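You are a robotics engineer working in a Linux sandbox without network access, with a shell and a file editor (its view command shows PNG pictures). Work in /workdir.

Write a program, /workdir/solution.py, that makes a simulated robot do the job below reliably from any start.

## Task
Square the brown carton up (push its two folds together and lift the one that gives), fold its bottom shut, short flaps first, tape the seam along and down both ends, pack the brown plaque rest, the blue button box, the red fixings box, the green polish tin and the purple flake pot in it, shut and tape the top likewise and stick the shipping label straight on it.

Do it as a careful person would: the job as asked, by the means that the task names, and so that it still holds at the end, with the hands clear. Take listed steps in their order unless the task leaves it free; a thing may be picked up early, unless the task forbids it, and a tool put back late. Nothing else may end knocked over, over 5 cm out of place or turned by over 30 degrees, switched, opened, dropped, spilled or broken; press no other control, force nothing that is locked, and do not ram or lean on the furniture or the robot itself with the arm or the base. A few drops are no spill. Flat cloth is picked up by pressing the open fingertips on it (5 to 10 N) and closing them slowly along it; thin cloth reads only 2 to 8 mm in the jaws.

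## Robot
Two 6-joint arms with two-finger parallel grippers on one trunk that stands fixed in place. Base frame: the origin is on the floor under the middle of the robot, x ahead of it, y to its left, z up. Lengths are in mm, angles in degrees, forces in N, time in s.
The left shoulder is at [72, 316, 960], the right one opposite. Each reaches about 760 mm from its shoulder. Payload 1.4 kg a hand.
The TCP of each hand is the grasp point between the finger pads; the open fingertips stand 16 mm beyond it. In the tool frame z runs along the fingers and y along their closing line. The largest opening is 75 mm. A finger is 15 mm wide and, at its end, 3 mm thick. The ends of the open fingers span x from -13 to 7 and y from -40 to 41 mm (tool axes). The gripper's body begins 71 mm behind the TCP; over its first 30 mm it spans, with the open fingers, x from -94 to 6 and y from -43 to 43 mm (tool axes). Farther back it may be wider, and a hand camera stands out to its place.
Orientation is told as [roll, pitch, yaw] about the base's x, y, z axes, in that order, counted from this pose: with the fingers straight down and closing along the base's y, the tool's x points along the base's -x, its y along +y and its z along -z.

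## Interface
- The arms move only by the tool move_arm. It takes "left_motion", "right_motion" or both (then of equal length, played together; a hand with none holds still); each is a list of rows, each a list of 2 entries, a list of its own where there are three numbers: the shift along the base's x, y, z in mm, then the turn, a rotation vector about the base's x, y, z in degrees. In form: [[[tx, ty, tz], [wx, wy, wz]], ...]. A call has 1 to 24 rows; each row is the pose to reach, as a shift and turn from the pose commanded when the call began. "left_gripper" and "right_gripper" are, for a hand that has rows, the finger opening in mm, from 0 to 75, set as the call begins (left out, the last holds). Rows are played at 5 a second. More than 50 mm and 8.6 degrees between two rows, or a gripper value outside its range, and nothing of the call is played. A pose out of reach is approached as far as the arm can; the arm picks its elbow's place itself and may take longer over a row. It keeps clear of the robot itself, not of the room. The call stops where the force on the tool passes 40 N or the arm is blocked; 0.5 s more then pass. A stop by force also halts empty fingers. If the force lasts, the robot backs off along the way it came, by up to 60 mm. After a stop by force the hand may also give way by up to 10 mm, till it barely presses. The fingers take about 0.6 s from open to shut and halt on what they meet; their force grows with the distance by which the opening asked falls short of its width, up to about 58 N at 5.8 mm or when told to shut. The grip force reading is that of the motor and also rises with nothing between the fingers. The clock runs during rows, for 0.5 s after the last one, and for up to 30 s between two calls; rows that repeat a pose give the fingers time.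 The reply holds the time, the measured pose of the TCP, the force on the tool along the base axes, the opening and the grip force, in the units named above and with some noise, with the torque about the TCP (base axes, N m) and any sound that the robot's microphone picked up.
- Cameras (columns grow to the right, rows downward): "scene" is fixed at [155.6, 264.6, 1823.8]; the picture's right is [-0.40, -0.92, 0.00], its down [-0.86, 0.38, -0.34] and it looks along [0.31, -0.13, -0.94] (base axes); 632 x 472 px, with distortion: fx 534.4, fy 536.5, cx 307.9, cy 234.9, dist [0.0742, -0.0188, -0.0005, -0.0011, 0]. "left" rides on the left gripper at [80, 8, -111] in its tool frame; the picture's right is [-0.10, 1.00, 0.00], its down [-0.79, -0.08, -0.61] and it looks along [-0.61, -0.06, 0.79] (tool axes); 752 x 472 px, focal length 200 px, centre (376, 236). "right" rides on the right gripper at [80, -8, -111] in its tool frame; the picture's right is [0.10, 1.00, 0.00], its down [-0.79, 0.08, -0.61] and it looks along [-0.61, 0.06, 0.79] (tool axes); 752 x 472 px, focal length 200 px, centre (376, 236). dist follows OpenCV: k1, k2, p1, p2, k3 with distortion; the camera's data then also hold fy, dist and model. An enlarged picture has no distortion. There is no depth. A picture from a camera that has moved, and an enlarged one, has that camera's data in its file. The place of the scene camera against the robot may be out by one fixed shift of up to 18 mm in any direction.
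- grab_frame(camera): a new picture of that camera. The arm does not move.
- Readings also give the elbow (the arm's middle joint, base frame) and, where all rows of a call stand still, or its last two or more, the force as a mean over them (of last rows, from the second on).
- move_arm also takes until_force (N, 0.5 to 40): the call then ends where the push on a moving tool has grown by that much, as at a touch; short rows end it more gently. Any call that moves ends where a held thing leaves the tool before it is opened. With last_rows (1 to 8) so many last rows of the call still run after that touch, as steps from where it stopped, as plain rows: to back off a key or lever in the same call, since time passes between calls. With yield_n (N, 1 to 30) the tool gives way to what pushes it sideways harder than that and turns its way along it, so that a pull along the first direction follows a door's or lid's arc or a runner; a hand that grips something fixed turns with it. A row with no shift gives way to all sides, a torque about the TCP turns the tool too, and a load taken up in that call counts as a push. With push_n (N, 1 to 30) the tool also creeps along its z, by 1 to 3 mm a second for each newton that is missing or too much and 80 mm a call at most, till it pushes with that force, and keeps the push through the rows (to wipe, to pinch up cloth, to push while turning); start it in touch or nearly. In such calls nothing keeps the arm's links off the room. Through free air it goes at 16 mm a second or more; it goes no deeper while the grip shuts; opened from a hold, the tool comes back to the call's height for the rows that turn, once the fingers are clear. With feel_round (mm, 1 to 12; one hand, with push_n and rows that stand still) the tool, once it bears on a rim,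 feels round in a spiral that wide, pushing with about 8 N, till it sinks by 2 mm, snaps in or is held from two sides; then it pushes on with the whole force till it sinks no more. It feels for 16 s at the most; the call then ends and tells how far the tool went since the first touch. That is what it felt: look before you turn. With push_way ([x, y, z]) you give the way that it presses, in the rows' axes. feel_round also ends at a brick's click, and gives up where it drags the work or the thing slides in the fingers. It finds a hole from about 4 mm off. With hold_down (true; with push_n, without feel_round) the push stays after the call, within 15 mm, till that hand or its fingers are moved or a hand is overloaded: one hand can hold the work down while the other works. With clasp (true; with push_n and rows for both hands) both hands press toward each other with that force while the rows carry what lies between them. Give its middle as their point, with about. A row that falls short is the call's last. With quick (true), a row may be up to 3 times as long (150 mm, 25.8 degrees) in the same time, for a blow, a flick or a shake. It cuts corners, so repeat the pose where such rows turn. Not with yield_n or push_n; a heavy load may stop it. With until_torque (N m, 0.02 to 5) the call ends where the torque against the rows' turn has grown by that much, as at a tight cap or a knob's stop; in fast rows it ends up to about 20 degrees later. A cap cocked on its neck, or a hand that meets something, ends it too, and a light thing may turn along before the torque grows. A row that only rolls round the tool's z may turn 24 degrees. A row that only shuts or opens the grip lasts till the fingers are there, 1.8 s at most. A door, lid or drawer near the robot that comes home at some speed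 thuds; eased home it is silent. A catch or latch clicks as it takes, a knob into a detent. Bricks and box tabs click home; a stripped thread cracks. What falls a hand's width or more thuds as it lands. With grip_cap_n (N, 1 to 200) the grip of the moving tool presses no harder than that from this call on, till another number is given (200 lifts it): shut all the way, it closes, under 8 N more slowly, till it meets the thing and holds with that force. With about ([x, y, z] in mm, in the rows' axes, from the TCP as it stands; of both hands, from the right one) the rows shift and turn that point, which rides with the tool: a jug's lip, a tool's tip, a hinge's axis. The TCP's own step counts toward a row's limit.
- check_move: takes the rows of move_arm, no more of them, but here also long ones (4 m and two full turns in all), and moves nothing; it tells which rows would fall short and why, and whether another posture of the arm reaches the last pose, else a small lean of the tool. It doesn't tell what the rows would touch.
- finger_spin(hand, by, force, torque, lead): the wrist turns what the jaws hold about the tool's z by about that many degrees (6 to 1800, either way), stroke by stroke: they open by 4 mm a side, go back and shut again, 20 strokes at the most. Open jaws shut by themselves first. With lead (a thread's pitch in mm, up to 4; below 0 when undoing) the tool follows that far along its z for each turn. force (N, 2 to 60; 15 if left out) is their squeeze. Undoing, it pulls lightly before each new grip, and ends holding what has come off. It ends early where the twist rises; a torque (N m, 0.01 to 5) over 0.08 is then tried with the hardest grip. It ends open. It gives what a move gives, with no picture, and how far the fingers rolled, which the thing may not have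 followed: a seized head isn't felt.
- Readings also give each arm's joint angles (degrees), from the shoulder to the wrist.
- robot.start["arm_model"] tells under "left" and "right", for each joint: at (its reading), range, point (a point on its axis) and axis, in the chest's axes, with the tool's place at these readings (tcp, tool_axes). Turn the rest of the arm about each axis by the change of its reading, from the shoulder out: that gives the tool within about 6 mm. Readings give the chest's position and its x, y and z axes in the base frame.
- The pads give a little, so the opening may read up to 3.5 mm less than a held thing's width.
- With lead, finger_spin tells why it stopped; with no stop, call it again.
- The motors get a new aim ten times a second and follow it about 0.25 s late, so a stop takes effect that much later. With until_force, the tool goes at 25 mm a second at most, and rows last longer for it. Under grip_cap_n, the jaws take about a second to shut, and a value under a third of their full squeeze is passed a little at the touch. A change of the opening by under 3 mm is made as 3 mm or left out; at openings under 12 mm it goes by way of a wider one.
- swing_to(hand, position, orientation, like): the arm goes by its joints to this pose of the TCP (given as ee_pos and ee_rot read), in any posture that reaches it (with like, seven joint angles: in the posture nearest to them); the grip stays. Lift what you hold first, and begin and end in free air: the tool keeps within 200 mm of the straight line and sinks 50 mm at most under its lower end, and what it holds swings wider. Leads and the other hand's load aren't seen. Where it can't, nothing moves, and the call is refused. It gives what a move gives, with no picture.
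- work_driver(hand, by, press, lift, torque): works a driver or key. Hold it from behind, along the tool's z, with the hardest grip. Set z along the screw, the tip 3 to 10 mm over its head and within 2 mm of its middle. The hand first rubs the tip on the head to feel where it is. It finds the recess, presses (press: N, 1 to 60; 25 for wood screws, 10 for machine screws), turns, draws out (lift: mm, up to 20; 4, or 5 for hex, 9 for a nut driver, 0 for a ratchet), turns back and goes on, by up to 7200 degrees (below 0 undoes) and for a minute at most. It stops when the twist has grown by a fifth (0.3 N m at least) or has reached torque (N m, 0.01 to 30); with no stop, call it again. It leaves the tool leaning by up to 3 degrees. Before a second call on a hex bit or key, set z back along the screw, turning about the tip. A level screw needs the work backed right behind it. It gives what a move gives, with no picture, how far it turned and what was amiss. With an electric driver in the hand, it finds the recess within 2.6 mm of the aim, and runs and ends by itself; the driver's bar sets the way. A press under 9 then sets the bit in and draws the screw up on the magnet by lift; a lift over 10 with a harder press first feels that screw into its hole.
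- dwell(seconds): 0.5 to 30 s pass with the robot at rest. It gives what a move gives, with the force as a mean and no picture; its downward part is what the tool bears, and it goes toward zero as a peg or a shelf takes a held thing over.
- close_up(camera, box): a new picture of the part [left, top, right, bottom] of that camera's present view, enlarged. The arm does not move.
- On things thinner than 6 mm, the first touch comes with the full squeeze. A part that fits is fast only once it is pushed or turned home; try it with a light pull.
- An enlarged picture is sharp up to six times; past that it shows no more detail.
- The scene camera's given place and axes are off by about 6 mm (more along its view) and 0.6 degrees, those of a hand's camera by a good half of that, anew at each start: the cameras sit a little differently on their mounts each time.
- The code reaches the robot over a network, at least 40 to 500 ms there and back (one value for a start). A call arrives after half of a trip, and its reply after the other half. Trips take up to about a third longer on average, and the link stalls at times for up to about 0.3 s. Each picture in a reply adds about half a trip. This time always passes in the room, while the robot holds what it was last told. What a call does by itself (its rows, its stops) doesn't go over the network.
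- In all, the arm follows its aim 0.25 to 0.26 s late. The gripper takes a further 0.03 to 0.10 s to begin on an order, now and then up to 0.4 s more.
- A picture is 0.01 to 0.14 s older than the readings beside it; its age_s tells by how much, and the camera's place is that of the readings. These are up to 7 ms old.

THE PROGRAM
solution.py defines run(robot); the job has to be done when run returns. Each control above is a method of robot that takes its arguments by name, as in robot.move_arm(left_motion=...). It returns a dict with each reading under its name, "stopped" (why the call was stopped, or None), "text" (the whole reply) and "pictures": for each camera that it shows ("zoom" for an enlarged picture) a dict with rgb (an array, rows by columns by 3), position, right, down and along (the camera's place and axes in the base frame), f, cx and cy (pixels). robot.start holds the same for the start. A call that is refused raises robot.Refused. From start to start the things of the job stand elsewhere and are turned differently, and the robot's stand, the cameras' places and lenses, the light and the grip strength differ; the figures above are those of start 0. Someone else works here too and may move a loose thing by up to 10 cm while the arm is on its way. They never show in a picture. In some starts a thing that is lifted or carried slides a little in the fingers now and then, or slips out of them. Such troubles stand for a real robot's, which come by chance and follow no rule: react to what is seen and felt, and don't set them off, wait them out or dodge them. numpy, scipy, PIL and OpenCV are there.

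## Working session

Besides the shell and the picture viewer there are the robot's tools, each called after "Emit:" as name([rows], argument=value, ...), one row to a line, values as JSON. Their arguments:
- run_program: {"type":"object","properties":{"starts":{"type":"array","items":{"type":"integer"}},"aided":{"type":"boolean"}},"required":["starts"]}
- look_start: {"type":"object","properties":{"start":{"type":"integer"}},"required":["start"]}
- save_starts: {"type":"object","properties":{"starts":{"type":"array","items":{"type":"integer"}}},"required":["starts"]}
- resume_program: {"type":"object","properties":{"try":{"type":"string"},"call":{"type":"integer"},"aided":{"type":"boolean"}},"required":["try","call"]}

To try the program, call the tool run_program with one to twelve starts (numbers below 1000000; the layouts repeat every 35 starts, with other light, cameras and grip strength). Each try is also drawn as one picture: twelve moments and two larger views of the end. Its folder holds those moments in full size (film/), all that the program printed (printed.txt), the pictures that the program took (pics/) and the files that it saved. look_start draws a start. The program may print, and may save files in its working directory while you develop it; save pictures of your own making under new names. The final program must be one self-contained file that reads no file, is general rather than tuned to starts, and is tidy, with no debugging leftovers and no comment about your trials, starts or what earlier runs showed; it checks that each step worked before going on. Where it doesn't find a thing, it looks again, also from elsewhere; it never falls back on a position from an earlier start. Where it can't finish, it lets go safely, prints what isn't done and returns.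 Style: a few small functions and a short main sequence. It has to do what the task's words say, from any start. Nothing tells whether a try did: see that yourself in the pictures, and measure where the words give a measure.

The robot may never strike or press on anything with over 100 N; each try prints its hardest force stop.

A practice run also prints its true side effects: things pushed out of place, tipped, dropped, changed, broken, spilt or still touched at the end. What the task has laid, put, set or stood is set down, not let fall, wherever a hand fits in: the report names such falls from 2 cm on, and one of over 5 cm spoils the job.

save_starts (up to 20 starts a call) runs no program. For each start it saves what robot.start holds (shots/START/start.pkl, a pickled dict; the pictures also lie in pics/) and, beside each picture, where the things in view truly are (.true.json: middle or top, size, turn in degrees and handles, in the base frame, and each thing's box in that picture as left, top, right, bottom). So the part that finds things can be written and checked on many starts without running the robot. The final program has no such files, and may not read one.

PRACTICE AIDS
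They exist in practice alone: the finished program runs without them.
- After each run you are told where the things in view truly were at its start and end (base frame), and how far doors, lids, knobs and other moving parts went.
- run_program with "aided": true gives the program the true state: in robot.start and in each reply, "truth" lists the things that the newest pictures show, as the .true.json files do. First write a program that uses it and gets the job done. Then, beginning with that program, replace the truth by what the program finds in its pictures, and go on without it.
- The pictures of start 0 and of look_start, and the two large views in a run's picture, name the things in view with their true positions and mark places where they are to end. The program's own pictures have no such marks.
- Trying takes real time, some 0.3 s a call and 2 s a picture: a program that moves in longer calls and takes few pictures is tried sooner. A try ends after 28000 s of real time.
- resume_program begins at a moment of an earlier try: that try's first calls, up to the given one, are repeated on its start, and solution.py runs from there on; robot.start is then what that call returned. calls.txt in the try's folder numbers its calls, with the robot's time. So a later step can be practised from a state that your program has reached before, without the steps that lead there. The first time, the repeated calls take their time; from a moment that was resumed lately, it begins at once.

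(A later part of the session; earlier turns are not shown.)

```bash
cd /workdir/dev; cat src/3_vision.py
```

```text
# ---------------------------------------------------------------- shapes: lists of (corners, colour)

def rectangle(length, width, z, x=0, y=0, colour=None):
    return vec(x, y, z) + vec((1, 1, 0), (-1, 1, 0), (-1, -1, 0), (1, -1, 0)) * (length / 2, width / 2, 0), colour


def disc(length, width, z, x=0, y=0, colour=None):
    return vec(*[(x + length / 2 * cos(a), y + width / 2 * sin(a), z) for a in range(0, 360, 15)]), colour


def line(*ends):
    return vec(*ends), None


def rim(faces, place):
    """Points along the outline of a shape's first face."""
    corners = faces[0][0] @ place.axes.T + place.at()
    return np.concatenate(np.linspace(corners, np.roll(corners, 1, 0), 200 // len(corners)))


LENGTH, WIDTH, DEPTH, FLAP, CARD, TAPE = 240, 170, 101, 85, 3.5, 48
BOARD, GUN_HEIGHT, LABEL_HEIGHT = 15, 44, 90
OPEN, SHUT = (0, 0), (90, 90)
WHITE, DARK, RED, ORANGE = (238, 234, 230), (75, 72, 72), (215, 60, 45), (205, 120, 45)

FLAT_CARTON = [rectangle(271, 410, 11), line((50, 35, 13), (135, 35, 13)), line((-50, 35, 13), (-135, 35, 13))]
TABLE_EDGE = [line(-550 * Y, 550 * Y)]
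PACKING_BOARD, ORDER_BOARD = [rectangle(340, 280, BOARD, colour=DARK)], [rectangle(200, 320, BOARD)]
GUN = [disc(108, 108, 68, 39, 10, ORANGE), disc(108, 108, 20, 39, 10), disc(74, 74, 71, 39, 10, RED),
       disc(24, 24, 69, 142, -47), rectangle(121, 21, 58, -92.5, -18, RED), rectangle(121, 21, 30, -92.5, -18)]


class Item(namedtuple("Item", "name outline length width height top side")):
    """A thing to be packed, with the colours of its top and its sides."""

    @property
    def twist(self):
        return 90 * (self.outline is rectangle)

    def shape(self, floor=BOARD):
        return [self.outline(self.length, self.width, floor + z, colour=colour)
                for z, colour in ((self.height, self.top), (0, self.side))]


ITEMS = [Item("brown plaque rest", rectangle, 130, 42, 24, (125, 85, 60), (90, 55, 40)),
         Item("blue button box", rectangle, 100, 56, 28, (75, 98, 140), (45, 62, 95)),
         Item("red fixings box", rectangle, 62, 42, 30, (235, 85, 70), (165, 45, 35)),
         Item("green polish tin", disc, 52, 52, 22, (70, 170, 105), None),
         Item("purple flake pot", disc, 43, 43, 38, WHITE, (85, 60, 115))]


def label_shape(height):
    return [rectangle(114, 76, height, colour=WHITE)]


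def standing(floor, upper=OPEN, shear=90):
    """The carton with its length along y and its walls from `floor` up; `upper` holds the short and long flaps' folds."""
    short, long = (WIDTH + CARD) / 2 * vec(sin(shear), -cos(shear), 0), (LENGTH + CARD) / 2 * Y
    ring = vec(short + long, long - short, -short - long, short - long) + (floor + DEPTH) * Z
    faces = []
    for a, b, fold, drop in zip(ring, np.roll(ring, -1, 0), upper * 2, (3, 0) * 2):
        flap, hinge = FLAP * (np.cross(Z, unit(b - a)) * sin(fold) + Z * cos(fold)), -drop * Z * (fold != 0)
        cut = CARD * unit(np.cross(flap, b - a))
        faces += [(vec(a, b, b + way, a + way) + start, None)
                  for start, way in ((0, -a[2] * Z), (hinge, flap), (hinge + flap - cut / 2, cut))]
    return faces


def taped(floor):
    return standing(floor, SHUT) + [rectangle(TAPE, LENGTH + 2 * CARD, floor + DEPTH + CARD)]


def lying(faces, middle, shear=90):
    """The standing carton, tipped toward the robot; the height `middle` comes to x = 0."""
    return [((corners - middle * Z) @ turn(90 * Y) + (WIDTH / 2 * sin(shear) + CARD) * Z - WIDTH / 2 * cos(shear) * Y, None)
            for corners, _ in faces]


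# ---------------------------------------------------------------- finding things

def overhead(views, height, middle=(480, 0), reach=(400, 720), size=2):
    """The median of all views, redrawn from straight above for things of this height."""
    rows, columns = (np.arange(-r, r + size, size) for r in reach)
    grid = np.stack(np.broadcast_arrays(middle[0] - rows[:, None], middle[1] - columns, height), -1)
    layers, count = [], 0
    for view in views:
        pixels = view.pixels(grid)
        shown = view.shows(pixels)[..., None]
        layers.append(np.where(shown, sample(view.rgb, pixels), 255))
        count = count + shown
    rgb = np.take_along_axis(np.sort(layers, axis=0), count[None] // 2, axis=0)[0]
    return View("overhead", dict(rgb=rgb, position=(*middle, height + 1e5), right=-Y, down=-X, along=-Z,
                                 f=1e5 / size, cx=len(columns) / 2, cy=len(rows) / 2))


def hue(rgb):
    total = np.sum(rgb, -1, keepdims=True, dtype=np.float32) + 30
    return np.concatenate([np.float32(rgb) / total, .15 * np.log(total)], -1)


def unhidden(points, eye, faces):
    seen, rays = np.ones(len(points), bool), unit(eye - points)
    for corners, _ in faces:
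        if len(corners) > 2:
            sides = unit(np.roll(corners, -1, 0) - corners)
            normal = unit(np.cross(sides[0], sides[1]))
            reach = (corners[0] - points) @ normal / (rays @ normal + 1e-9)
            inset = np.cross(sides, (points + rays * reach[:, None])[:, None] - corners) @ normal
            seen &= (reach < 2) | (inset.min(1) < 2)
    return seen


def evidence(view, faces, place, grain):
    """What the view should show of a shape near this place: points, weights, tangents or None, map to read them in."""
    eye = (view.eye - place.at()) @ place.axes
    scale = view.focal[0] / np.linalg.norm(eye - faces[0][0].mean(0))
    blur = .6 * grain * scale
    sides = {tuple(np.round(a + b, 2)): (a, b - a) for corners, _ in faces for a, b in zip(corners, np.roll(corners, -1, 0))}.values()
    spacing = sum(np.linalg.norm(side) for _, side in sides) / (150 if grain > 4 else 500)
    points, tangents = np.swapaxes([(a + side * (i + .5) / n, unit(side)) for a, side in sides
                                    for n in [1 + int(np.linalg.norm(side) / spacing)] for i in range(n)], 0, 1)
    seen = unhidden(points, eye, faces)
    # Edges that coincide in the picture count once.
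    spots = view.pixels(points[seen] @ place.axes.T + place.at()) / (scale * spacing)
    lengths = spacing / np.exp(-distances(spots, spots) ** 2).sum(1).clip(1)
    yield points[seen], lengths, tangents[seen], blurred(view.edges, blur) * max(1, blur / 1.5)
    for corners, colour in faces:
        if colour:
            ring = np.r_[corners, (corners + np.roll(corners, 1, 0)) / 2] if len(corners) == 4 else corners[::2]
            points = np.concatenate([ring + share * (ring.mean(0) - ring) for share in (.15, .3, .6)])
            alike = np.exp(-((hue(view.rgb) - hue(colour)) ** 2).sum(2) / .09 ** 2)
            yield points[unhidden(points, eye, faces)], 1, None, blurred(alike, blur)


# `score` is the mean match of edges and colours, `support` the length of edges found less that of edges missed.
Fit = namedtuple("Fit", "place score support")


def search(views, faces, guess, reach, twist, grain):
    """The best of the places on a grid round the guess."""
    radius = max(np.hypot(*corners[:, :2].T).max() for corners, _ in faces)
    xs, ys, yaws = (np.linspace(-r, r, 1 + 2 * int(np.ceil(r / step)))
                    for r, step in ((reach, grain), (reach, grain), (twist, np.degrees(1.3 * grain / radius))))
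    shifts = np.stack(np.meshgrid(xs, ys, 0), -1).reshape(-1, 1, 3) + guess.at()
    totals, counts, support = np.zeros((2, len(yaws), len(shifts))), np.ones((2, len(yaws), len(shifts))), np.zeros((len(yaws), 2))
    for view in views:
        for points, weights, tangents, chart in evidence(view, faces, guess, grain):
            for i, yaw in enumerate(yaws if len(points) else []):
                frame = turn((guess.yaw + yaw) * Z).T
                pixels = view.pixels(points @ frame + shifts)
                values, shown = sample(chart, pixels), view.shows(pixels) * np.float32(weights)
                if tangents is not None:
                    u, v = unit(view.pixels((points + tangents) @ frame + guess.at()) - pixels[len(shifts) // 2] + 1e-6).T
                    values = values[..., 0] * (v * v - u * u) - values[..., 1] * 2 * u * v
                    support[i] += (values.clip(0, 1) * shown).max(0).sum(), shown.max(0).sum()
                totals[int(tangents is None), i] += (values * shown).sum(1)
                counts[int(tangents is None), i] += shown.sum(1)
    scores = (totals / counts.max((1, 2), keepdims=True)).sum(0)
    i, k = np.unravel_index(scores.argmax(), scores.shape)
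    return Fit(Place(*shifts[k, 0, :2], guess.yaw + yaws[i]), scores[i, k], support[i])


def fit(views, faces, guess, reach, twist):
    """Where the shape lies, within `reach` and `twist` of the guess."""
    radius = max(np.hypot(*corners[:, :2].T).max() for corners, _ in faces)
    for grain in (7, 2.3, .7):
        best = search(views, faces, guess, reach, twist, grain)
        guess, reach, twist = best.place, 1.3 * grain, min(twist, np.degrees(1.7 * grain / radius))
    return best


def best_fit(views, shapes, guess, reach, twist):
    return max(((state, fit(views, faces, guess, reach, twist)) for state, faces in shapes.items()), key=lambda f: f[1].support)


def glimpse(rig, shapes, guess, hands, reach, twist):
    """Given a thing's possible shapes by state: its state and place, or None if it is not near the guess."""
    corners = np.concatenate([corners for faces in shapes.values() for corners, _ in faces]) @ guess.axes.T + guess.at()
    region = np.concatenate([corners + .7 * reach * way for way in (X, -X, Y, -Y)])
    state, (place, score, _) = best_fit([rig.look(camera, region) for camera in ("scene", *hands)], shapes, guess, reach, twist)
    if score > (.8 if any(colour for _, colour in shapes[state]) else .38):
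        return state, place


def locate(rig, name, shapes, guess, hands=SIDE, reach=115, twist=15):
    """Looks for a thing near the guess, then more widely and from elsewhere."""
    for shift in (ZERO, vec(-30, 0, 50), vec(70, 0, 20)):
        if shift.any():
            rig.move(**{hand: rig.shifted(hand, shift) for hand in hands}, rest=1)
            reach, twist = reach + 60, min(2.5 * twist, 90)
        seen = glimpse(rig, shapes, guess, hands, reach, twist)
        if seen:
            return seen
    raise Failed(f"the {name} is not to be seen")
```

```bash
cd /workdir/dev; cat src/4_steps.py
```

```text
# ---------------------------------------------------------------- the bench

class Bench:
    """Where the things of the job were last seen, and where the carton is worked on."""

    def __init__(self, rig):
        views = survey(rig)
        points = adjust(rig, views)

        def find(faces, guess, reach, twist):
            for view in views:
                view.eye, view.axes = rig.camera_pose(view.camera, view.joints, rig.errors[view.camera])
            return fit([overhead(views, faces[0][0][0, 2])], faces, guess, reach, twist)[0]

        self.carton = find(FLAT_CARTON, Place(450, 0, 0), 200, 40)
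        x, y, z = ((points - self.carton.at()) @ self.carton.axes).T
        rig.table = rig.table + (np.median(z[(abs(x) < 130) & (abs(y) < 200)]) - 13.5) * Z
        self.board = find(PACKING_BOARD, Place(470, -380, 0), 200, 20)
        self.gun = find(GUN, self.board, 200, 40)
        self.label = find(label_shape(LABEL_HEIGHT), self.board, 150, 15)
        self.items = {item: find(item.shape(), Place(480, 400, 0), 320, item.twist) for item in ITEMS}
        self.order = find(ORDER_BOARD, Place(*np.mean(list(self.items.values()), 0)[:2], self.items[ITEMS[0]].yaw), 40, 5)
        x, y, z = points.T
        self.plan(find(TABLE_EDGE, Place(300, 0, 0), 140, 6).x, np.percentile(np.r_[x[(x > 540) & (abs(y + 30) < 110) & (z > 40)], 900], 5))

    def plan(self, table_edge, free_to):
        edge = max(self.board.at(-170, 140)[1], self.board.at(170, 140)[1], self.gun.at(39, 10)[1] + 52)
        goods = np.concatenate([rim(item.shape(), place) for item, place in self.items.items()])
        self.obstacles = np.r_[goods, rim(ORDER_BOARD, self.order), rim(PACKING_BOARD, self.board), rim(GUN, self.gun),
                               rim(TABLE_EDGE, Place(free_to - 15, 0, 0))]
        self.spot = Place(max(table_edge + 100, 415), max(edge + 220, min(goods[:, 1].min() - 240, 0)), 0)
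        self.taping = Place(max(np.clip(free_to - 190, 425, 445), table_edge + 70), max(edge + 120, -45), -81)
        self.packing = self.spot._replace(x=min(self.spot.x, self.taping.x - 10))
        self.turning = self.spot._replace(y=max(self.spot.y, edge + 258))
        self.flat = max((Place(x, y, 0) for x in np.arange(max(table_edge + 60, 290), 530, 10)
                         for y in edge + np.arange(200, 270, 3)), key=self.ease_of_opening)

    def ease_of_opening(self, flat):
        """Room for the flat carton and for a finger beside each fold, less a little for lying off the spot."""
        x, y, z = ((self.obstacles - flat.at()) @ flat.axes).T
        carton = np.maximum(abs(x) - 130, abs(y) - 200)
        fingers = np.max([abs(y) - np.where(y > 0, 214 + z, 220 + .3 * z), -12 - x, x - 8 - z], axis=0)
        return min(carton.min(), fingers.min(), 14) - abs(vec(*flat) - self.spot) @ (.08, .02, .5)


def see_carton(rig, bench, shapes, guess=None):
    guess = guess or bench.carton
    stand_back(rig, bench.spot.y)
    state, bench.carton = locate(rig, "carton", shapes, guess)
    return state


# ---------------------------------------------------------------- squaring up

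def finger(hand, lean, yaw=0):
    """Fingers that lean in from the hand's own side."""
    return pointing(yaw, 0, -SIDE[hand] * lean)


def drag_flat(rig, start, goal):
    def press(hand, place, height, force=0):
        return place.aim((0, 130 * SIDE[hand], height), place.axes.T @ DOWN, -force * Z)

    rig.both(press, [(start, 130), (start, 25)], grip=0)
    beyond = Place(*(goal.at() + 8 * unit(goal.at() - start.at()))[:2], goal.yaw)
    rig.both(press, [(start, 10, 4), (beyond, 10, 4), (goal, 16)], step=10)
    rig.both(press, [(goal, 130)])


def left_fold(base, shear, force=0):
    y, z = np.interp(shear, (45, 75, 110), (122, 117, 135)), np.interp(shear, (45, 75), (1, 30))
    return base.aim((0, y, z), finger("left", np.interp(shear, (70, 110), (28, 50))), -force * Y)


def prise(rig, base):
    """Pushes the two folds together and lifts the right one as it gives. `base` is the wall on the table."""
    def at_fold(hand, shear, force=0, away=0, up=0):
        along, out = vec(0, -cos(shear), sin(shear)), vec(0, -sin(shear), -cos(shear))
        fold, share = WIDTH * along - LENGTH / 2 * Y, np.interp(shear, (30, 90), (0, 1))
        point = fold + (1 - share) * vec(0, -5, -6) + share * (6 * out - 16 * along + 3 * Z)
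        aim = base.aim(point, finger("right", np.interp(shear, (20, 90), (0, 15))), force * unit(122 * Y - fold))
        aim = aim if hand == "right" else left_fold(base, min(shear, 52), force)
        return aim.shifted(vec(0, SIDE[hand] * away, up))

    rig.both(at_fold, [(2, 0, 11, 120), (2, 0, 11, 40)], grip=0)
    rig.both(at_fold, [(2, 0, 11, 4), *np.linspace((2, 0), (6, 24), 10), (8, 25)], step=12)
    rig.both(at_fold, [(12, 22), (20, 14), (30, 9), (45, 6), (60, 5), (75, 4)], step=20)
    rig.both(at_fold, [(60,), (45,), (30,), (20,), (15, 0, 15, 10), (15, 0, 15, 110)])


def overbend(rig, base, shear, goal, seconds):
    """Takes the raised fold between two fingers and bends the walls well past square, so that they spring back to it."""
    def top_fold(place, angle, push=0, press=0, away=0):
        y = np.interp(angle, (60, 90, 110), (42, 31, 24)) - LENGTH / 2 - WIDTH * cos(angle)
        return place.aim((0, y - away, WIDTH * sin(angle) + 7 + away), finger("right", np.interp(angle, (110, 150), (30, 0))),
                         push * Y - press * Z, TIP + 20 * Y)

    stop = left_fold(base, shear)
    rig.grip("right", 40)
    rig.move([stop.shifted(vec(0, y, z)) for y, z in ((40, 150), (12, 10), (0, 0))],
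             [top_fold(base, shear, away=away) for away in (70, 25, 0)])
    stages = [(base, angle) for angle in (45, 60, 75) if angle > shear] + [(goal, angle) for angle in (90, 100, 110)]
    rig.move([left_fold(place, angle, 3) for place, angle in stages],
             [top_fold(place, angle, 3, np.interp(angle, (90, 110), (3, 10))) for place, angle in stages], step=25)
    rig.move(rig.shifted("left", vec(0, 40, 20), vec(0, 90, 60), vec(0, 170, 130)), [top_fold(goal, 115, 0, 8)])
    rig.move(right=[top_fold(goal, 125, 0, 4), top_fold(goal, 135, 0, 4)], step=8)
    rig.wait(seconds)
    rig.move(right=[top_fold(goal, angle, away=away) for angle, away in ((120, 0), (110, 0), (100, 0), (90, 8), (80, 15), (75, 50))],
             step=20)


SHEARS = {shear: lying(standing(FLAP, shear=shear), FLAP + DEPTH / 2, shear) for shear in range(10, 110, 8)}
SHEARS[2] = [(corners - WIDTH / 2 * Y, None) for corners, _ in FLAT_CARTON]


def square_up(rig, bench):
    guess, most = bench.carton.moved(y=WIDTH / 2), 2
    for attempt in range(10):
        shear = see_carton(rig, bench, {shear: faces for shear, faces in SHEARS.items() if shear <= most}, guess)
        guess, flat = bench.carton, bench.carton.moved(y=-WIDTH / 2)
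        if shear > 80:
            return
        with rig.backing_off():
            if shear > 10:
                guess, most = bench.spot._replace(x=np.clip(bench.spot.x, flat.x - 40, flat.x + 40)), 110
                overbend(rig, bench.carton, shear, guess, 5 if shear < 50 else 12)
            elif bench.ease_of_opening(flat) > bench.ease_of_opening(bench.flat) - 3 - 3 * attempt:
                most = 42
                prise(rig, bench.carton)
            else:
                guess = bench.flat.moved(y=WIDTH / 2)
                drag_flat(rig, flat, bench.flat)
    raise Failed("the carton does not stay square")


# ---------------------------------------------------------------- moving the carton

BOTTOM_UP, UPRIGHT = FLAP, 2


def tip_forward(rig, start, hold, goal, set_down):
    """Clasps the short walls at `hold` (x, z), gives the carton a quarter turn and stands it on the goal."""
    def clasp(hand, place, point, pitch, force=8, away=0, spread=60):
        s = SIDE[hand]
        return place.aim((point[0], s * (LENGTH / 2 + CARD + away), point[1]), pointing(90 * s, -spread, s * pitch),
                         -s * force * Y, TIP_EDGE)

    # A low hold leaves the last degrees to the table, so that the hands stay above what lies beside the carton.
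    short = np.interp(set_down[1], (100, 130), (18, 0))
    touch = set_down + (hold[1] * (cos(short) - 1) - set_down[1] * sin(short), hold[1] * sin(short))
    last = 22 - short
    rig.grip("left", 52)
    rig.grip("right", 0)
    rig.both(clasp, [(start, (hold[0], 205), -50, 0, 60, 40), (start, hold + (0, 8), -68, 0, 20, 40)])
    rig.both(clasp, [(start, hold, -68, 0), (start, hold, -68)], step=15, rest=2)
    rig.both(clasp, [(start, hold + (0, 40), -68), (goal, (0, 205), -53), (goal, (touch[0], 205), -23),
                     (goal, touch + (0, 30), last)], step=25)
    rig.both(clasp, [(goal, touch, last), (goal, set_down, last, 5, 0, 60 - short / 2)], step=10, rest=2)
    rig.both(clasp, [(goal, set_down, last, 0, 0, 60 - short / 2), (goal, set_down + (0, 10), last, 0, 10, 35)], step=15)
    rig.both(clasp, [(goal, set_down + (0, 80), 10, 0, 55, 45)])


def slide(rig, floor, half, way):
    """Pinches two opposite walls, `half` from the middle, and leads the carton along the way."""
    def pinch(hand, place, force=0, away=0, up=0):
        s = SIDE[hand]
        aim = place.aim((0, s * (half + CARD + away), max(92, floor + 35) + up), DOWN, -s * force * Y)
        return aim._replace(axes=finger(hand, 55 - up / 4, .8 * place.yaw + 10 * s))

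    rig.both(pinch, [(way[0], 0, 50, 60), (way[0], 0, 20)], grip=0)
    rig.both(pinch, [(way[0],)] + [(place, 5) for place in way] + [(way[-1],)], step=18)
    rig.both(pinch, [(way[-1], 0, 20), (way[-1], 0, 50, 60)])


def bring(rig, bench, floor, faces, goal):
    """Slides and turns the standing carton to the goal, an eighth of a turn at a time."""
    for _ in range(7):
        start = bench.carton
        if start.near(goal, 12, 3.5):
            return
        error = goal.yaw - start.yaw
        first = wrap(start.yaw + 8 * np.sign(error), 90) - 8 * np.sign(error)
        last = np.clip(first + error, -45, 45)
        pivot = bench.packing if abs(error) > 10 else start
        end = goal if last == first + error else pivot
        way = [start._replace(yaw=first)] + [Place(*p) for p in np.linspace((start.x, pivot.y, first), (*pivot[:2], last), 5)]
        with rig.backing_off():
            slide(rig, floor, (LENGTH if abs(wrap(start.yaw - first, 180)) < 45 else WIDTH) / 2, way + [end._replace(yaw=last)])
        see_carton(rig, bench, {0: faces}, end._replace(yaw=start.yaw + last - first))
    raise Failed("the carton cannot be slid into place")


def turn_over(rig, bench, before, after, hold, set_down):
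    for _ in range(3):
        with rig.backing_off():
            tip_forward(rig, bench.carton, vec(*hold), bench.turning, vec(*set_down))
        if see_carton(rig, bench, {False: before, True: after}, bench.turning):
            return
    raise Failed("the carton cannot be turned over")


def stand_bottom_up(rig, bench):
    turn_over(rig, bench, SHEARS[90], standing(BOTTOM_UP), (0, 138), (50, 136))


def stand_upright(rig, bench):
    on_its_side = lying(standing(UPRIGHT), UPRIGHT + DEPTH / 2)
    bring(rig, bench, BOTTOM_UP, taped(BOTTOM_UP), bench.turning)
    turn_over(rig, bench, taped(BOTTOM_UP), on_its_side, (-15, 143), (8, 103))
    turn_over(rig, bench, on_its_side, standing(UPRIGHT), (-40, 138), (50, 95))


# ---------------------------------------------------------------- flaps and tape

def at_flap(hand, place, hinge, axes, angle, force, away, radius):
    inward = -SIDE[hand] * Y
    along, out = inward * sin(angle) + Z * cos(angle), Z * sin(angle) - inward * cos(angle)
    point = hinge[1] * Z - hinge[0] * inward + radius * along + (CARD + away) * out
    return place._replace(yaw=wrap(place.yaw, 90)).aim(point, axes, -force * out, TIP_EDGE)


def fold_short_flaps(rig, bench, floor):
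    """Bends both short flaps far in, so that they spring back to about level."""
    def flap(hand, angle, force=0, away=0):
        axes = pointing(-90 * SIDE[hand], np.interp(angle, (0, 90, 135, 160), (60, 45, 30, 10)))
        return at_flap(hand, bench.carton, (LENGTH / 2, floor + DEPTH), axes, angle, force, away, 57)

    for _ in range(3):
        with rig.backing_off():
            rig.both(flap, [(-20, 0, 50), (-20, 0, 10)], grip=0)
            rig.both(flap, [(0,), (22, 2), (45, 3), (68, 3), (90, 3), (110, 3), (130, 3), (150, 3)], step=20)
            rig.wait(22)
            rig.both(flap, [(110,), (85,), (70, 0, 30), (30, 0, 70)])
        if see_carton(rig, bench, {angle: standing(floor, (angle, 0)) for angle in (0, 50, 72, 79, 82, 85, 88)}) > 75:
            return
    raise Failed("the short flaps do not stay folded")


def holding(seam, top, y=-8, up=0, force=11, against=0):
    return seam.aim((-10, y, top + 2 + up), finger("left", 58, 5), vec(against, 0, -force))


def fold_long_flaps(rig, bench, floor):
    """Shuts both long flaps and leaves the left finger on the seam."""
    def flap(hand, angle, force=0, away=0):
        return at_flap(hand, bench.carton, (WIDTH / 2, floor + DEPTH + 2), finger(hand, 58, 12 * SIDE[hand]), angle, force, away, 57)

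    seam, top = bench.carton.moved(yaw=90), floor + DEPTH + 4
    rig.both(flap, [(0, 0, 60), (0, 0, 15)], grip=0)
    rig.both(flap, [(0,), (22, 3)], step=20)
    for force in range(9, 26, 4):
        rig.both(flap, [(28, force)], rest=6)
        if np.linalg.norm(rig.where("left") - rig.where("right")) < 113:
            break
    else:
        raise Stopped("the long flaps jam on the short ones")
    rig.both(flap, [(50, 4), (68, 3), (90, 6)], step=20)
    rig.wait(8)
    rig.move([holding(seam, top, 25, 8, 0), holding(seam, top, -8, 8, 0), holding(seam, top)], step=12)
    rig.move(right=rig.shifted("right", vec(0, -15, 30), vec(0, -80, 70)) + [watching("right", seam.y)], rest=1)


GUN_GRIP, GUN_HAND = vec(-55, -18, 0), pointing(0, 14)
GUN_MIDDLE, ROLLER = (vec((35, -5, 0), (142, -47, 0)) - GUN_GRIP) @ GUN_HAND


def at_gun(place, up=0):
    return place.aim(GUN_GRIP + (GUN_HEIGHT + up) * Z, GUN_HAND, at=ZERO)


def take_gun(rig, bench):
    place = bench.gun
    for _ in range(5):
        rig.move(right=[at_gun(place, 170)], grip=55, rest=1)
        guess, place = place, locate(rig, "tape gun", {"lying": GUN}, place, ["right"], twist=30)[1]
        if place.near(guess, 20, 10):
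            rig.move(right=[at_gun(place, 50), at_gun(place)], step=25, rest=1)
            if rig.take("right", 22, weight=3.2, middle=GUN_MIDDLE):
                return rig.move(right=[at_gun(place, 10), at_gun(place, 200)], step=30)
            rig.grip("right", 55)
    raise Failed("the tape gun cannot be gripped")


def run_tape(rig, seam, top):
    """Rolls a strip up the far wall, along the seam and down the near wall. Tells whether it did not snap before the cut."""
    def roller(x, z, slope, force=ZERO, place=seam):
        return place.aim((x, 0, top + z), turn(90 * X) @ turn(-slope * Z) @ GUN_HAND, force, ROLLER)

    def roll(held_at, stages, step):
        rig.heard = ""
        rig.move([holding(seam, top, held_at, against=-stage[3][0] if stage[3:] else 0) for stage in stages],
                 [roller(*stage) for stage in stages], step=step)
        return "rip" in rig.heard and "snap" not in rig.heard

    wall, edge = LENGTH / 2 + 15, LENGTH / 2 - 8
    beside = roller(110, 45, 48, place=seam.moved(0, -170, -20))
    rig.swing(right=beside)
    rig.move(right=[roller(wall + 20, 40, 60)])
    roll(-8, [(wall + 17, -57, 73)], 15)
    whole = roll(-8, [(wall, -57, 73, -7 * X), (wall, -10, 68, -7 * X)], 5)
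    whole &= roll(-8, [(wall + 3, -10, 68), (wall + 3, 18, 60), (edge, 20, 55), (edge, 12, 55, -7 * Z), (50, 12, 52, -8 * Z)], 9)
    rig.move([holding(seam, top, y, 25, 0) for y in (-3, 50)] + [holding(seam, top, 50)], step=15)
    whole &= roll(50, [(40, 12, 52, -9 * Z), (-edge, 12, 45, -9 * Z), (-edge, 18, 45), (-wall - 5, 18, 40), (-wall - 5, -14, 40)], 10)
    whole &= roll(50, [(-wall, -14, 40, 8 * X), (-wall, -45, 39, 8 * X)], 5)
    roll(50, [(-wall, -60, 39, 8 * X), (-wall, -60, 49, 8 * X), (-wall, -60, 60, 8 * X)], 5)
    roll(50, [(-wall - 22, -60, 60), (-wall - 22, 30, 55)], 15)
    rig.move(rig.shifted("left", vec(0, 10, 40), vec(0, 100, 80)), [roller(-80, 45, 50), beside])
    return whole


def shut_and_tape(rig, bench, floor):
    fold_short_flaps(rig, bench, floor)
    state, shapes = 0, {angle: standing(floor, (90 if angle else 86, angle)) for angle in (0, 50, 90)}
    outcomes = {**shapes, "taped": taped(floor)}
    for _ in range(4):
        bring(rig, bench, floor, outcomes[state], bench.taping)
        whole = False
        with rig.backing_off():
            fold_long_flaps(rig, bench, floor)
            state, bench.carton = locate(rig, "carton", shapes, bench.carton, ["right"])
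            if state != 90:
                raise Stopped("a long flap has sprung up")
            take_gun(rig, bench)
            whole = run_tape(rig, bench.carton.moved(yaw=90), floor + DEPTH + 4)
        rig.put_back("right")
        state = see_carton(rig, bench, outcomes)
        if whole and state == "taped":
            return
    raise Failed("no whole strip of tape stays on the seam")


def shut_bottom(rig, bench):
    bring(rig, bench, BOTTOM_UP, standing(BOTTOM_UP), bench.spot)
    shut_and_tape(rig, bench, BOTTOM_UP)


def shut_top(rig, bench):
    bring(rig, bench, UPRIGHT, SPREAD[-40], bench.packing)
    shut_and_tape(rig, bench, UPRIGHT)
```

```bash
cd /workdir/dev; cat src/5_pack.py src/9_main.py; cat src/2_calib.py
```

```text
# ---------------------------------------------------------------- packing

PAD, GRIP_HEIGHT = 8 * Z, 15
SPREAD = {angle: standing(UPRIGHT, (angle, 0)) for angle in (-35, -40)}
# Each thing's place in the carton, with the tilt and lean at which the hand fits in there.
BERTHS = dict(zip(ITEMS, [(40, 30, 0, 12), (-24, 55, -7, 0), (38, -76, 38, 8), (-24, -80, 40, 0), (-24, -24, 12, 0)]))


def spread_flaps(rig, bench):
    """Bends the short flaps outward to let a hand in."""
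    def flap(hand, angle, up=0):
        point = (0, SIDE[hand] * (LENGTH / 2 - 4 + 55 * sin(angle)), UPRIGHT + DEPTH + 55 * cos(angle) + up)
        return bench.carton.aim(point, finger(hand, 10))

    for _ in range(3):
        with rig.backing_off():
            rig.both(flap, [(-45, 80), (-45,)], grip=0)
            rig.both(flap, [(0,), (30,), (60,), (90,)], step=20, rest=10)
            rig.both(flap, [(30, 10), (30, 90)])
        if see_carton(rig, bench, {0: standing(UPRIGHT), **SPREAD}) < 0:
            return
    raise Failed("the short flaps do not stay spread")


def from_shoulder(place):
    """The place's distance and direction from the left arm's foot."""
    return np.hypot(place.x - 60, place.y - 300), np.degrees(np.arctan2(place.y - 300, place.x - 60))


def lies_in(place, area, length, width):
    x, y, _ = (place.at() - area.at()) @ area.axes
    return abs(x) < length / 2 and abs(y) < width / 2


def floor_under(bench, item, place):
    return BOARD * lies_in(place, bench.order, 200 + item.width, 320 + item.width)


def grasp_for(rig, bench, item, place):
    """A grasp within reach and clear of the carton, tilted as nearly as may be as for packing: tilt and aim."""
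    yaws = place.yaw + vec(0, 180) if item.outline is rectangle else from_shoulder(place)[1] + vec(0, -30, 30, -60, -90)
    bulges = vec((-95, 45, -60), (-95, -45, -60), (100, 20, -130), (100, -10, -130)) - PAD
    height = floor_under(bench, item, place) + GRIP_HEIGHT
    for tilt in sorted(range(-6, 52, 3), key=lambda tilt: abs(tilt - BERTHS[item][2])):
        for lean in (0, 7, -7):
            for yaw in yaws:
                aim = Aim(place.at(z=height + abs(lean) / 3), pointing(yaw, tilt, lean), at=PAD)
                if rig.room("left", aim) > 1 and (aim.point + bulges @ aim.axes.T)[:, 1].min() > bench.carton.y + 185:
                    return tilt, aim


def draw_nearer(rig, item, place):
    """Hooks a fingertip over the far edge of the thing, near one end, and rakes it toward the arm."""
    def hook(back, up, force=ZERO):
        lean = np.interp(distance + beyond - back, (600, 700, 745), (28, 48, 66))
        return hitch.aim((beyond - back, 0, BOARD + item.height + up), pointing(90, 0, -lean), force)

    hitch = min((place.moved(end * .25 * item.length) for end in (1, -1)), key=from_shoulder)
    distance, direction = from_shoulder(hitch)
    hitch, way = hitch._replace(yaw=direction), np.interp(distance, (520, 700), (60, 130))
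    beyond = 11 + next(x for x in range(item.length) if not lies_in(hitch.moved(x), place, item.length, item.width))
    rig.move([hook(30, 120), hook(0, 20)], grip=0)
    rig.move([hook(0, -4, -Z), hook(10, -4, vec(-2, 0, -2)), hook(way, -6, vec(-2, 0, -2)), hook(way, 10)], step=8)
    rig.move([hook(way, 100)])
    return Place(*(place.at() - way * hitch.axes[:, 0])[:2], place.yaw)


def take_item(rig, bench, item):
    """Grips the thing and gives the hand's tilt."""
    place = bench.items[item]
    for _ in range(10):
        guess, (distance, direction) = place, from_shoulder(place)
        rig.move([guess._replace(yaw=direction).aim((-60, 0, 230), pointing(0, np.interp(distance, (450, 720), (0, 45))))],
                 grip=min(item.width + 24, 75), rest=1)
        shapes = {"lying": item.shape(floor_under(bench, item, guess))}
        place = bench.items[item] = locate(rig, item.name, shapes, guess, ["left"], twist=item.twist)[1]
        if not place.near(guess, 30):
            continue
        grasp = grasp_for(rig, bench, item, place)
        if not grasp:
            place = draw_nearer(rig, item, place)
            continue
        tilt, aim = grasp
        rig.move([aim.shifted(190 * Z), aim.shifted(60 * Z)])
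        rig.move([aim], step=9, rest=1)
        if rig.take("left", item.width, 15):
            return tilt
        rig.grip("left", 75)
        rig.move(rig.shifted("left", 190 * Z))
    raise Failed(f"the {item.name} cannot be gripped")


def put_item(rig, carton, item, taken_at):
    """Lowers the thing to its berth. Taken at another tilt, it lands on one end and swivels flat in the fingers."""
    def inside(up, slant=0, share=1):
        shift = item.length / 2 * vec(0, np.sign(slant) * (cos(slant) - 1), sin(abs(slant)))
        return carton.aim(vec(share * x, y, 2 * CARD + GRIP_HEIGHT + up) + shift, pointing(-90, tilt, lean), at=PAD)

    x, y, tilt, lean = BERTHS[item]
    rig.move(rig.shifted("left", 30 * Z, 210 * Z))
    rig.swing(left=inside(215, taken_at - tilt, .5))
    rig.move([inside(110, 0, .5), inside(25, taken_at - tilt)], step=30)
    rig.move([inside(0, share * (taken_at - tilt)) for share in (1, .5, 0)], step=8, rest=1)
    rig.grip("left", item.width + 9)
    rig.move([inside(45), inside(110, 0, .5), inside(225, 0, .5)], step=30)


def pack_item(rig, bench, item):
    tilt = 0
    for _ in range(5):
        with rig.backing_off():
            if not rig.holds("left"):
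                tilt = take_item(rig, bench, item)
            put_item(rig, bench.carton, item, tilt)
        berth = bench.carton.moved(*BERTHS[item][:2], 90)
        packed = not rig.holds("left") and glimpse(rig, {"lying": item.shape(2 * CARD)}, berth, ["left"], 50, item.twist)
        see_carton(rig, bench, SPREAD)
        if packed:
            return
    raise Failed(f"the {item.name} cannot be packed")


def pack(rig, bench):
    bring(rig, bench, UPRIGHT, standing(UPRIGHT), bench.packing)
    spread_flaps(rig, bench)
    for item in sorted(ITEMS, key=lambda item: from_shoulder(bench.items[item])):
        pack_item(rig, bench, item)


# ---------------------------------------------------------------- the label

TOP, BESIDE_SEAM = UPRIGHT + DEPTH + 4, 40
LABELLED = taped(UPRIGHT) + [rectangle(76, 114, TOP, BESIDE_SEAM, colour=WHITE)]


def take_label(rig, bench):
    def at_end(x, z):
        return bench.label.aim((x, 0, LABEL_HEIGHT + z), pointing(-90, 0, 57))

    rig.swing(right=at_end(-70, 110), grip=24, rest=1)
    bench.label = locate(rig, "label", {"lying": label_shape(LABEL_HEIGHT)}, bench.label, ["right"])[1]
    rig.move(right=[at_end(-90, 50), at_end(-78, 6)], rest=1)
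    rig.move(right=[at_end(-41, 6)], step=10, rest=1)
    rig.grip("right", 0)
    rig.move(right=[at_end(x, z) for x, z in ((-41, 15), (-38, 35), (-30, 60), (-40, 100), (-60, 140))], step=6)


def stick_label(rig, goal):
    """Lays the hanging label down from its far end, holds it while the fingers leave, and dabs it on."""
    def hang(x, z):
        return goal.aim((x, 0, TOP + z), pointing(-90, 0, 65))

    def dab(x, z=2, force=6, y=0):
        return goal.aim((x, y, TOP + z), finger("left", 50), -force * Z)

    rig.move([dab(40, 60, 0, 110)], rig.shifted("right", 30 * Z) + [hang(-35, 150), hang(-35, 90)], rest=1)
    rig.move(right=[hang(-33, 65), hang(-33, 45), hang(-37, 25), hang(-41, 10)], step=6)
    rig.move([dab(20, 30, 0), dab(20)], step=15, rest=2)
    rig.move(right=[hang(-41, 14)], grip=12, rest=3)
    rig.move(right=[hang(-75, 20)], step=6)
    rig.move(right=[hang(-120, 60)])
    for last, x in ((20, -5), (-5, -28), (-28, -48), (-48, 45)):
        rig.move([dab(last, 22, 0), dab(x, 22, 0), dab(x)], step=15, rest=1)
    rig.move([dab(45, 25, 0), dab(40, 60, 0, 110)])


def label(rig, bench):
    for _ in range(3):
        with rig.backing_off():
            take_label(rig, bench)
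            bench.carton = locate(rig, "carton", {"taped": taped(UPRIGHT)}, bench.carton, ["left"])[1]
            stick_label(rig, bench.carton.moved(BESIDE_SEAM, 0, 90))
        if see_carton(rig, bench, {False: taped(UPRIGHT), True: LABELLED}):
            return
    raise Failed("the label does not get onto the carton")


# ---------------------------------------------------------------- the job

STEPS = [("square the carton up", square_up), ("stand it bottom up", stand_bottom_up), ("shut and tape its bottom", shut_bottom),
         ("stand it upright", stand_upright), ("pack it", pack), ("shut and tape its top", shut_top), ("label it", label)]


def let_go(rig):
    with suppress(Failed):
        rig.draw_back()
    for hand in SIDE:
        with suppress(Failed):
            rig.put_back(hand)
    with suppress(Failed):
        stand_back(rig)


def run(robot):
    rig, to_do = Rig(robot), list(STEPS)
    try:
        bench = Bench(rig)
        while to_do:
            to_do[0][1](rig, bench)
            del to_do[0]
        print("The carton is packed, taped and labelled.")
    except Failed as failure:
        print(f"Giving up: {failure}. Not done: {', '.join(name for name, _ in to_do)}.")
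        let_go(rig)
# ---------------------------------------------------------------- self-calibration

SURVEY = [(-25, 35, 70, 65, 55, 5), (-15, -15, 135, 25, 75, -90), (15, 15, 100, 60, 75, -95),
          (35, 15, 110, 55, 130, -105), (30, -15, 135, 10, 120, -100), (35, -10, 75, 60, 105, -95),
          (5, 20, 75, 75, 70, 35), (15, 35, 70, 70, 105, 80), (5, 25, 100, 55, 40, 95), (0, 15, 130, -25, 40, 100)]
ARM_ERRORS = [2, .3, .3, 3, 3, 3] + [3] * 3 + [.3] * 3
SCENE_ERRORS = [15] * 3 + [1] * 3
FEATURE_PLANES = [(vec(800, 650, 17), -X, 1300, 620), (vec(870, 400, 310), -unit(vec(.53, 0, 1)), 900, 420)]


def features(view, corner, down, width, height):
    """SIFT features of the view as redrawn on a plane: place on it, descriptor, and ray in the camera."""
    pixels = view.pixels(corner - np.arange(width)[None, :, None] * Y + np.arange(height)[:, None, None] * down)
    grey = sample(cv2.cvtColor(view.rgb, cv2.COLOR_RGB2GRAY), pixels)
    a, b = np.gradient(pixels[::4, ::4], 4, axis=(0, 1))
    sharp = abs(a[..., 0] * b[..., 1] - a[..., 1] * b[..., 0]) > .2 * np.sqrt((a * a + b * b).sum(-1))
    mask = cv2.erode(np.uint8(sharp & view.shows(pixels[::4, ::4])), np.ones((5, 5)))
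    sift = cv2.SIFT_create(contrastThreshold=.015, edgeThreshold=8)
    found = sift.detect(grey, cv2.resize(mask, (width, height)))
    keys = {(round(k.pt[0]), round(k.pt[1])): k for k in found if 2.5 < k.size < 16}.values()
    if len(keys) < 3:
        return None
    for key in keys:
        key.angle = 0
    keys, descriptors = sift.compute(grey, list(keys))
    spots = np.array([key.pt for key in keys]) - .25
    return spots, descriptors, unit((corner - spots[:, :1] * Y + spots[:, 1:] * down - view.eye) @ view.axes)


def distances(a, b):
    return np.sqrt(np.maximum((a * a).sum(1)[:, None] + (b * b).sum(1) - 2 * a @ b.T, 0))


def matches(a, b):
    """Pairs of features that look alike and whose neighbours moved alike."""
    unlike = np.where(distances(a[0], b[0]) < 110, distances(a[1], b[1]), 1e4)
    partner, ranked = unlike.argmin(1), np.sort(unlike, axis=1)
    mutual = unlike.argmin(0)[partner] == np.arange(len(partner))
    own = np.flatnonzero(mutual & (ranked[:, 0] < np.minimum(.6 * ranked[:, 1], 200)))
    shift, apart = a[0][own] - b[0][partner[own]], distances(a[0][own], a[0][own])
    own = own[((distances(shift, shift) < 1.5 + .08 * apart) & (apart < 90)).sum(1) >= 3]
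    return np.column_stack([own, partner[own]])


def sightings(views):
    """For features seen three times or more: index of the view, index of the feature, ray."""
    seen_in, rays, pairs = [], [], [np.zeros((0, 2), int)]
    for plane in FEATURE_PLANES:
        earlier = []
        for i, view in enumerate(views):
            found = features(view, *plane)
            if found:
                pairs += [matches(found, other) + (len(rays), first) for first, other in earlier]
                earlier.append((len(rays), found))
                rays += list(found[2])
                seen_in += [i] * len(found[2])
    pairs = np.concatenate(pairs)
    if len(pairs) < 100:
        raise Failed("the cameras show too little to calibrate the arms")
    feature = connected_components(coo_matrix((np.ones(len(pairs)), pairs.T), (len(rays),) * 2), directed=False)[1]
    keep = np.bincount(feature)[feature] >= 3
    return np.array(seen_in)[keep], np.unique(feature[keep], return_inverse=True)[1], np.array(rays)[keep]


def sums(index, values):
    total = np.zeros((index.max() + 1,) + values.shape[1:])
    np.add.at(total, index, values)
    return total


def across(directions):
    return np.eye(3) - directions[:, :, None] * directions[:, None, :]


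def triangulate(feature, eyes, rays, weight, tolerance):
    """Points nearest to their rays, with a robust weight for each ray."""
    for _ in range(3):
        pull = across(rays) * weight[:, None, None]
        points = np.linalg.solve(sums(feature, pull) + 1e-9 * np.eye(3), sums(feature, pull @ eyes[..., None]))[..., 0]
        reach = np.maximum(np.linalg.norm(points[feature] - eyes, axis=1), 100)
        miss = 1000 * np.linalg.norm(unit(points[feature] - eyes) - rays, axis=1)
        weight = (1000 / reach / (1 + (miss / tolerance) ** 2)) ** 2
    return points, weight, reach, miss


def adjust(rig, views):
    """Bundle adjustment of joint offsets and camera mounts. Gives the well-seen feature points."""
    seen_in, feature, rays = sightings(views)
    spread = vec(*ARM_ERRORS * 2, *SCENE_ERRORS, *[.1] * 6 * len(views))
    columns = {"left": np.arange(12), "right": np.arange(12, 24), "scene": np.arange(24, 30)}
    state, weight = np.zeros(len(spread)), np.ones(len(rays))
    for tolerance in (40, 20, 10, 10, 5, 5, 3, 3, 3, 2, 2, 2):
        poses, slopes = [], np.zeros((len(views), 6, len(state)))
        for i, view in enumerate(views):
            shared, own = columns[view.camera], np.arange(6) + 30 + 6 * i
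            errors = state[shared]
            errors[:6] += state[own] * (view.camera in SIDE)
            poses.append(rig.camera_pose(view.camera, view.joints, errors))
            for column, nudge in zip(shared, np.eye(len(shared)) / 100):
                eye, frame = rig.camera_pose(view.camera, view.joints, errors + nudge)
                slopes[i, :, column] = 100 * np.r_[eye - poses[i][0], np.radians(turn_of(frame @ poses[i][1].T))]
            slopes[i][:, own] = slopes[i][:, shared[:6]] * (view.camera in SIDE)
        eyes, frames = (np.array(part)[seen_in] for part in zip(*poses))
        directions = (frames @ rays[..., None])[..., 0]
        points, weight, reach, miss = triangulate(feature, eyes, directions, weight, tolerance)
        towards = unit(points[feature] - eyes)
        by_point, root = across(towards), np.sqrt(weight)[:, None, None]
        by_pose = np.concatenate([-by_point, np.cross(np.eye(3), directions[:, None]) * reach[:, None, None]], 2)
        system = root * np.concatenate([by_pose @ slopes[seen_in], ((towards - directions) * reach[:, None])[..., None]], 2)
        stiffness = sums(feature, by_point * root ** 2) + 1e-9 * np.eye(3)
        system -= root * by_point @ np.linalg.solve(stiffness, sums(feature, root * by_point @ system))[feature]
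        system = system.reshape(-1, len(state) + 1)
        normal = system.T @ system
        state -= np.linalg.solve(normal[:-1, :-1] + np.diag(spread ** -2), normal[:-1, -1] + state / spread ** 2)
    if np.median(miss) > 5:
        raise Failed("the pictures do not agree with the arms' readings")
    rig.errors = {camera: state[index] for camera, index in columns.items()}
    return points[np.linalg.inv(stiffness)[:, 2, 2] < 1]


def survey(rig):
    """Pictures of the table from many postures of both arms."""
    views = []
    for q in SURVEY:
        rig.swing(grip=0, rest=2, **{hand: rig.posture(hand, vec(*q)) for hand in SIDE})
        views += [rig.look(hand) for hand in SIDE]
    stand_back(rig)
    views += [rig.look(camera) for camera in ("left", "right", "scene")]
    return views + [rig.look("scene", np.array([(x, y + side, 0) for x in (300, 750) for side in (-200, 200)]))
                    for y in (-380, 0, 380)]


def watching(hand, y=0):
    return Aim(vec(330, y + 270 * SIDE[hand], 370), pointing(-52 * SIDE[hand], 43))


def stand_back(rig, y=0):
    rig.swing(rest=1, **{hand: watching(hand, y) for hand in SIDE})
```

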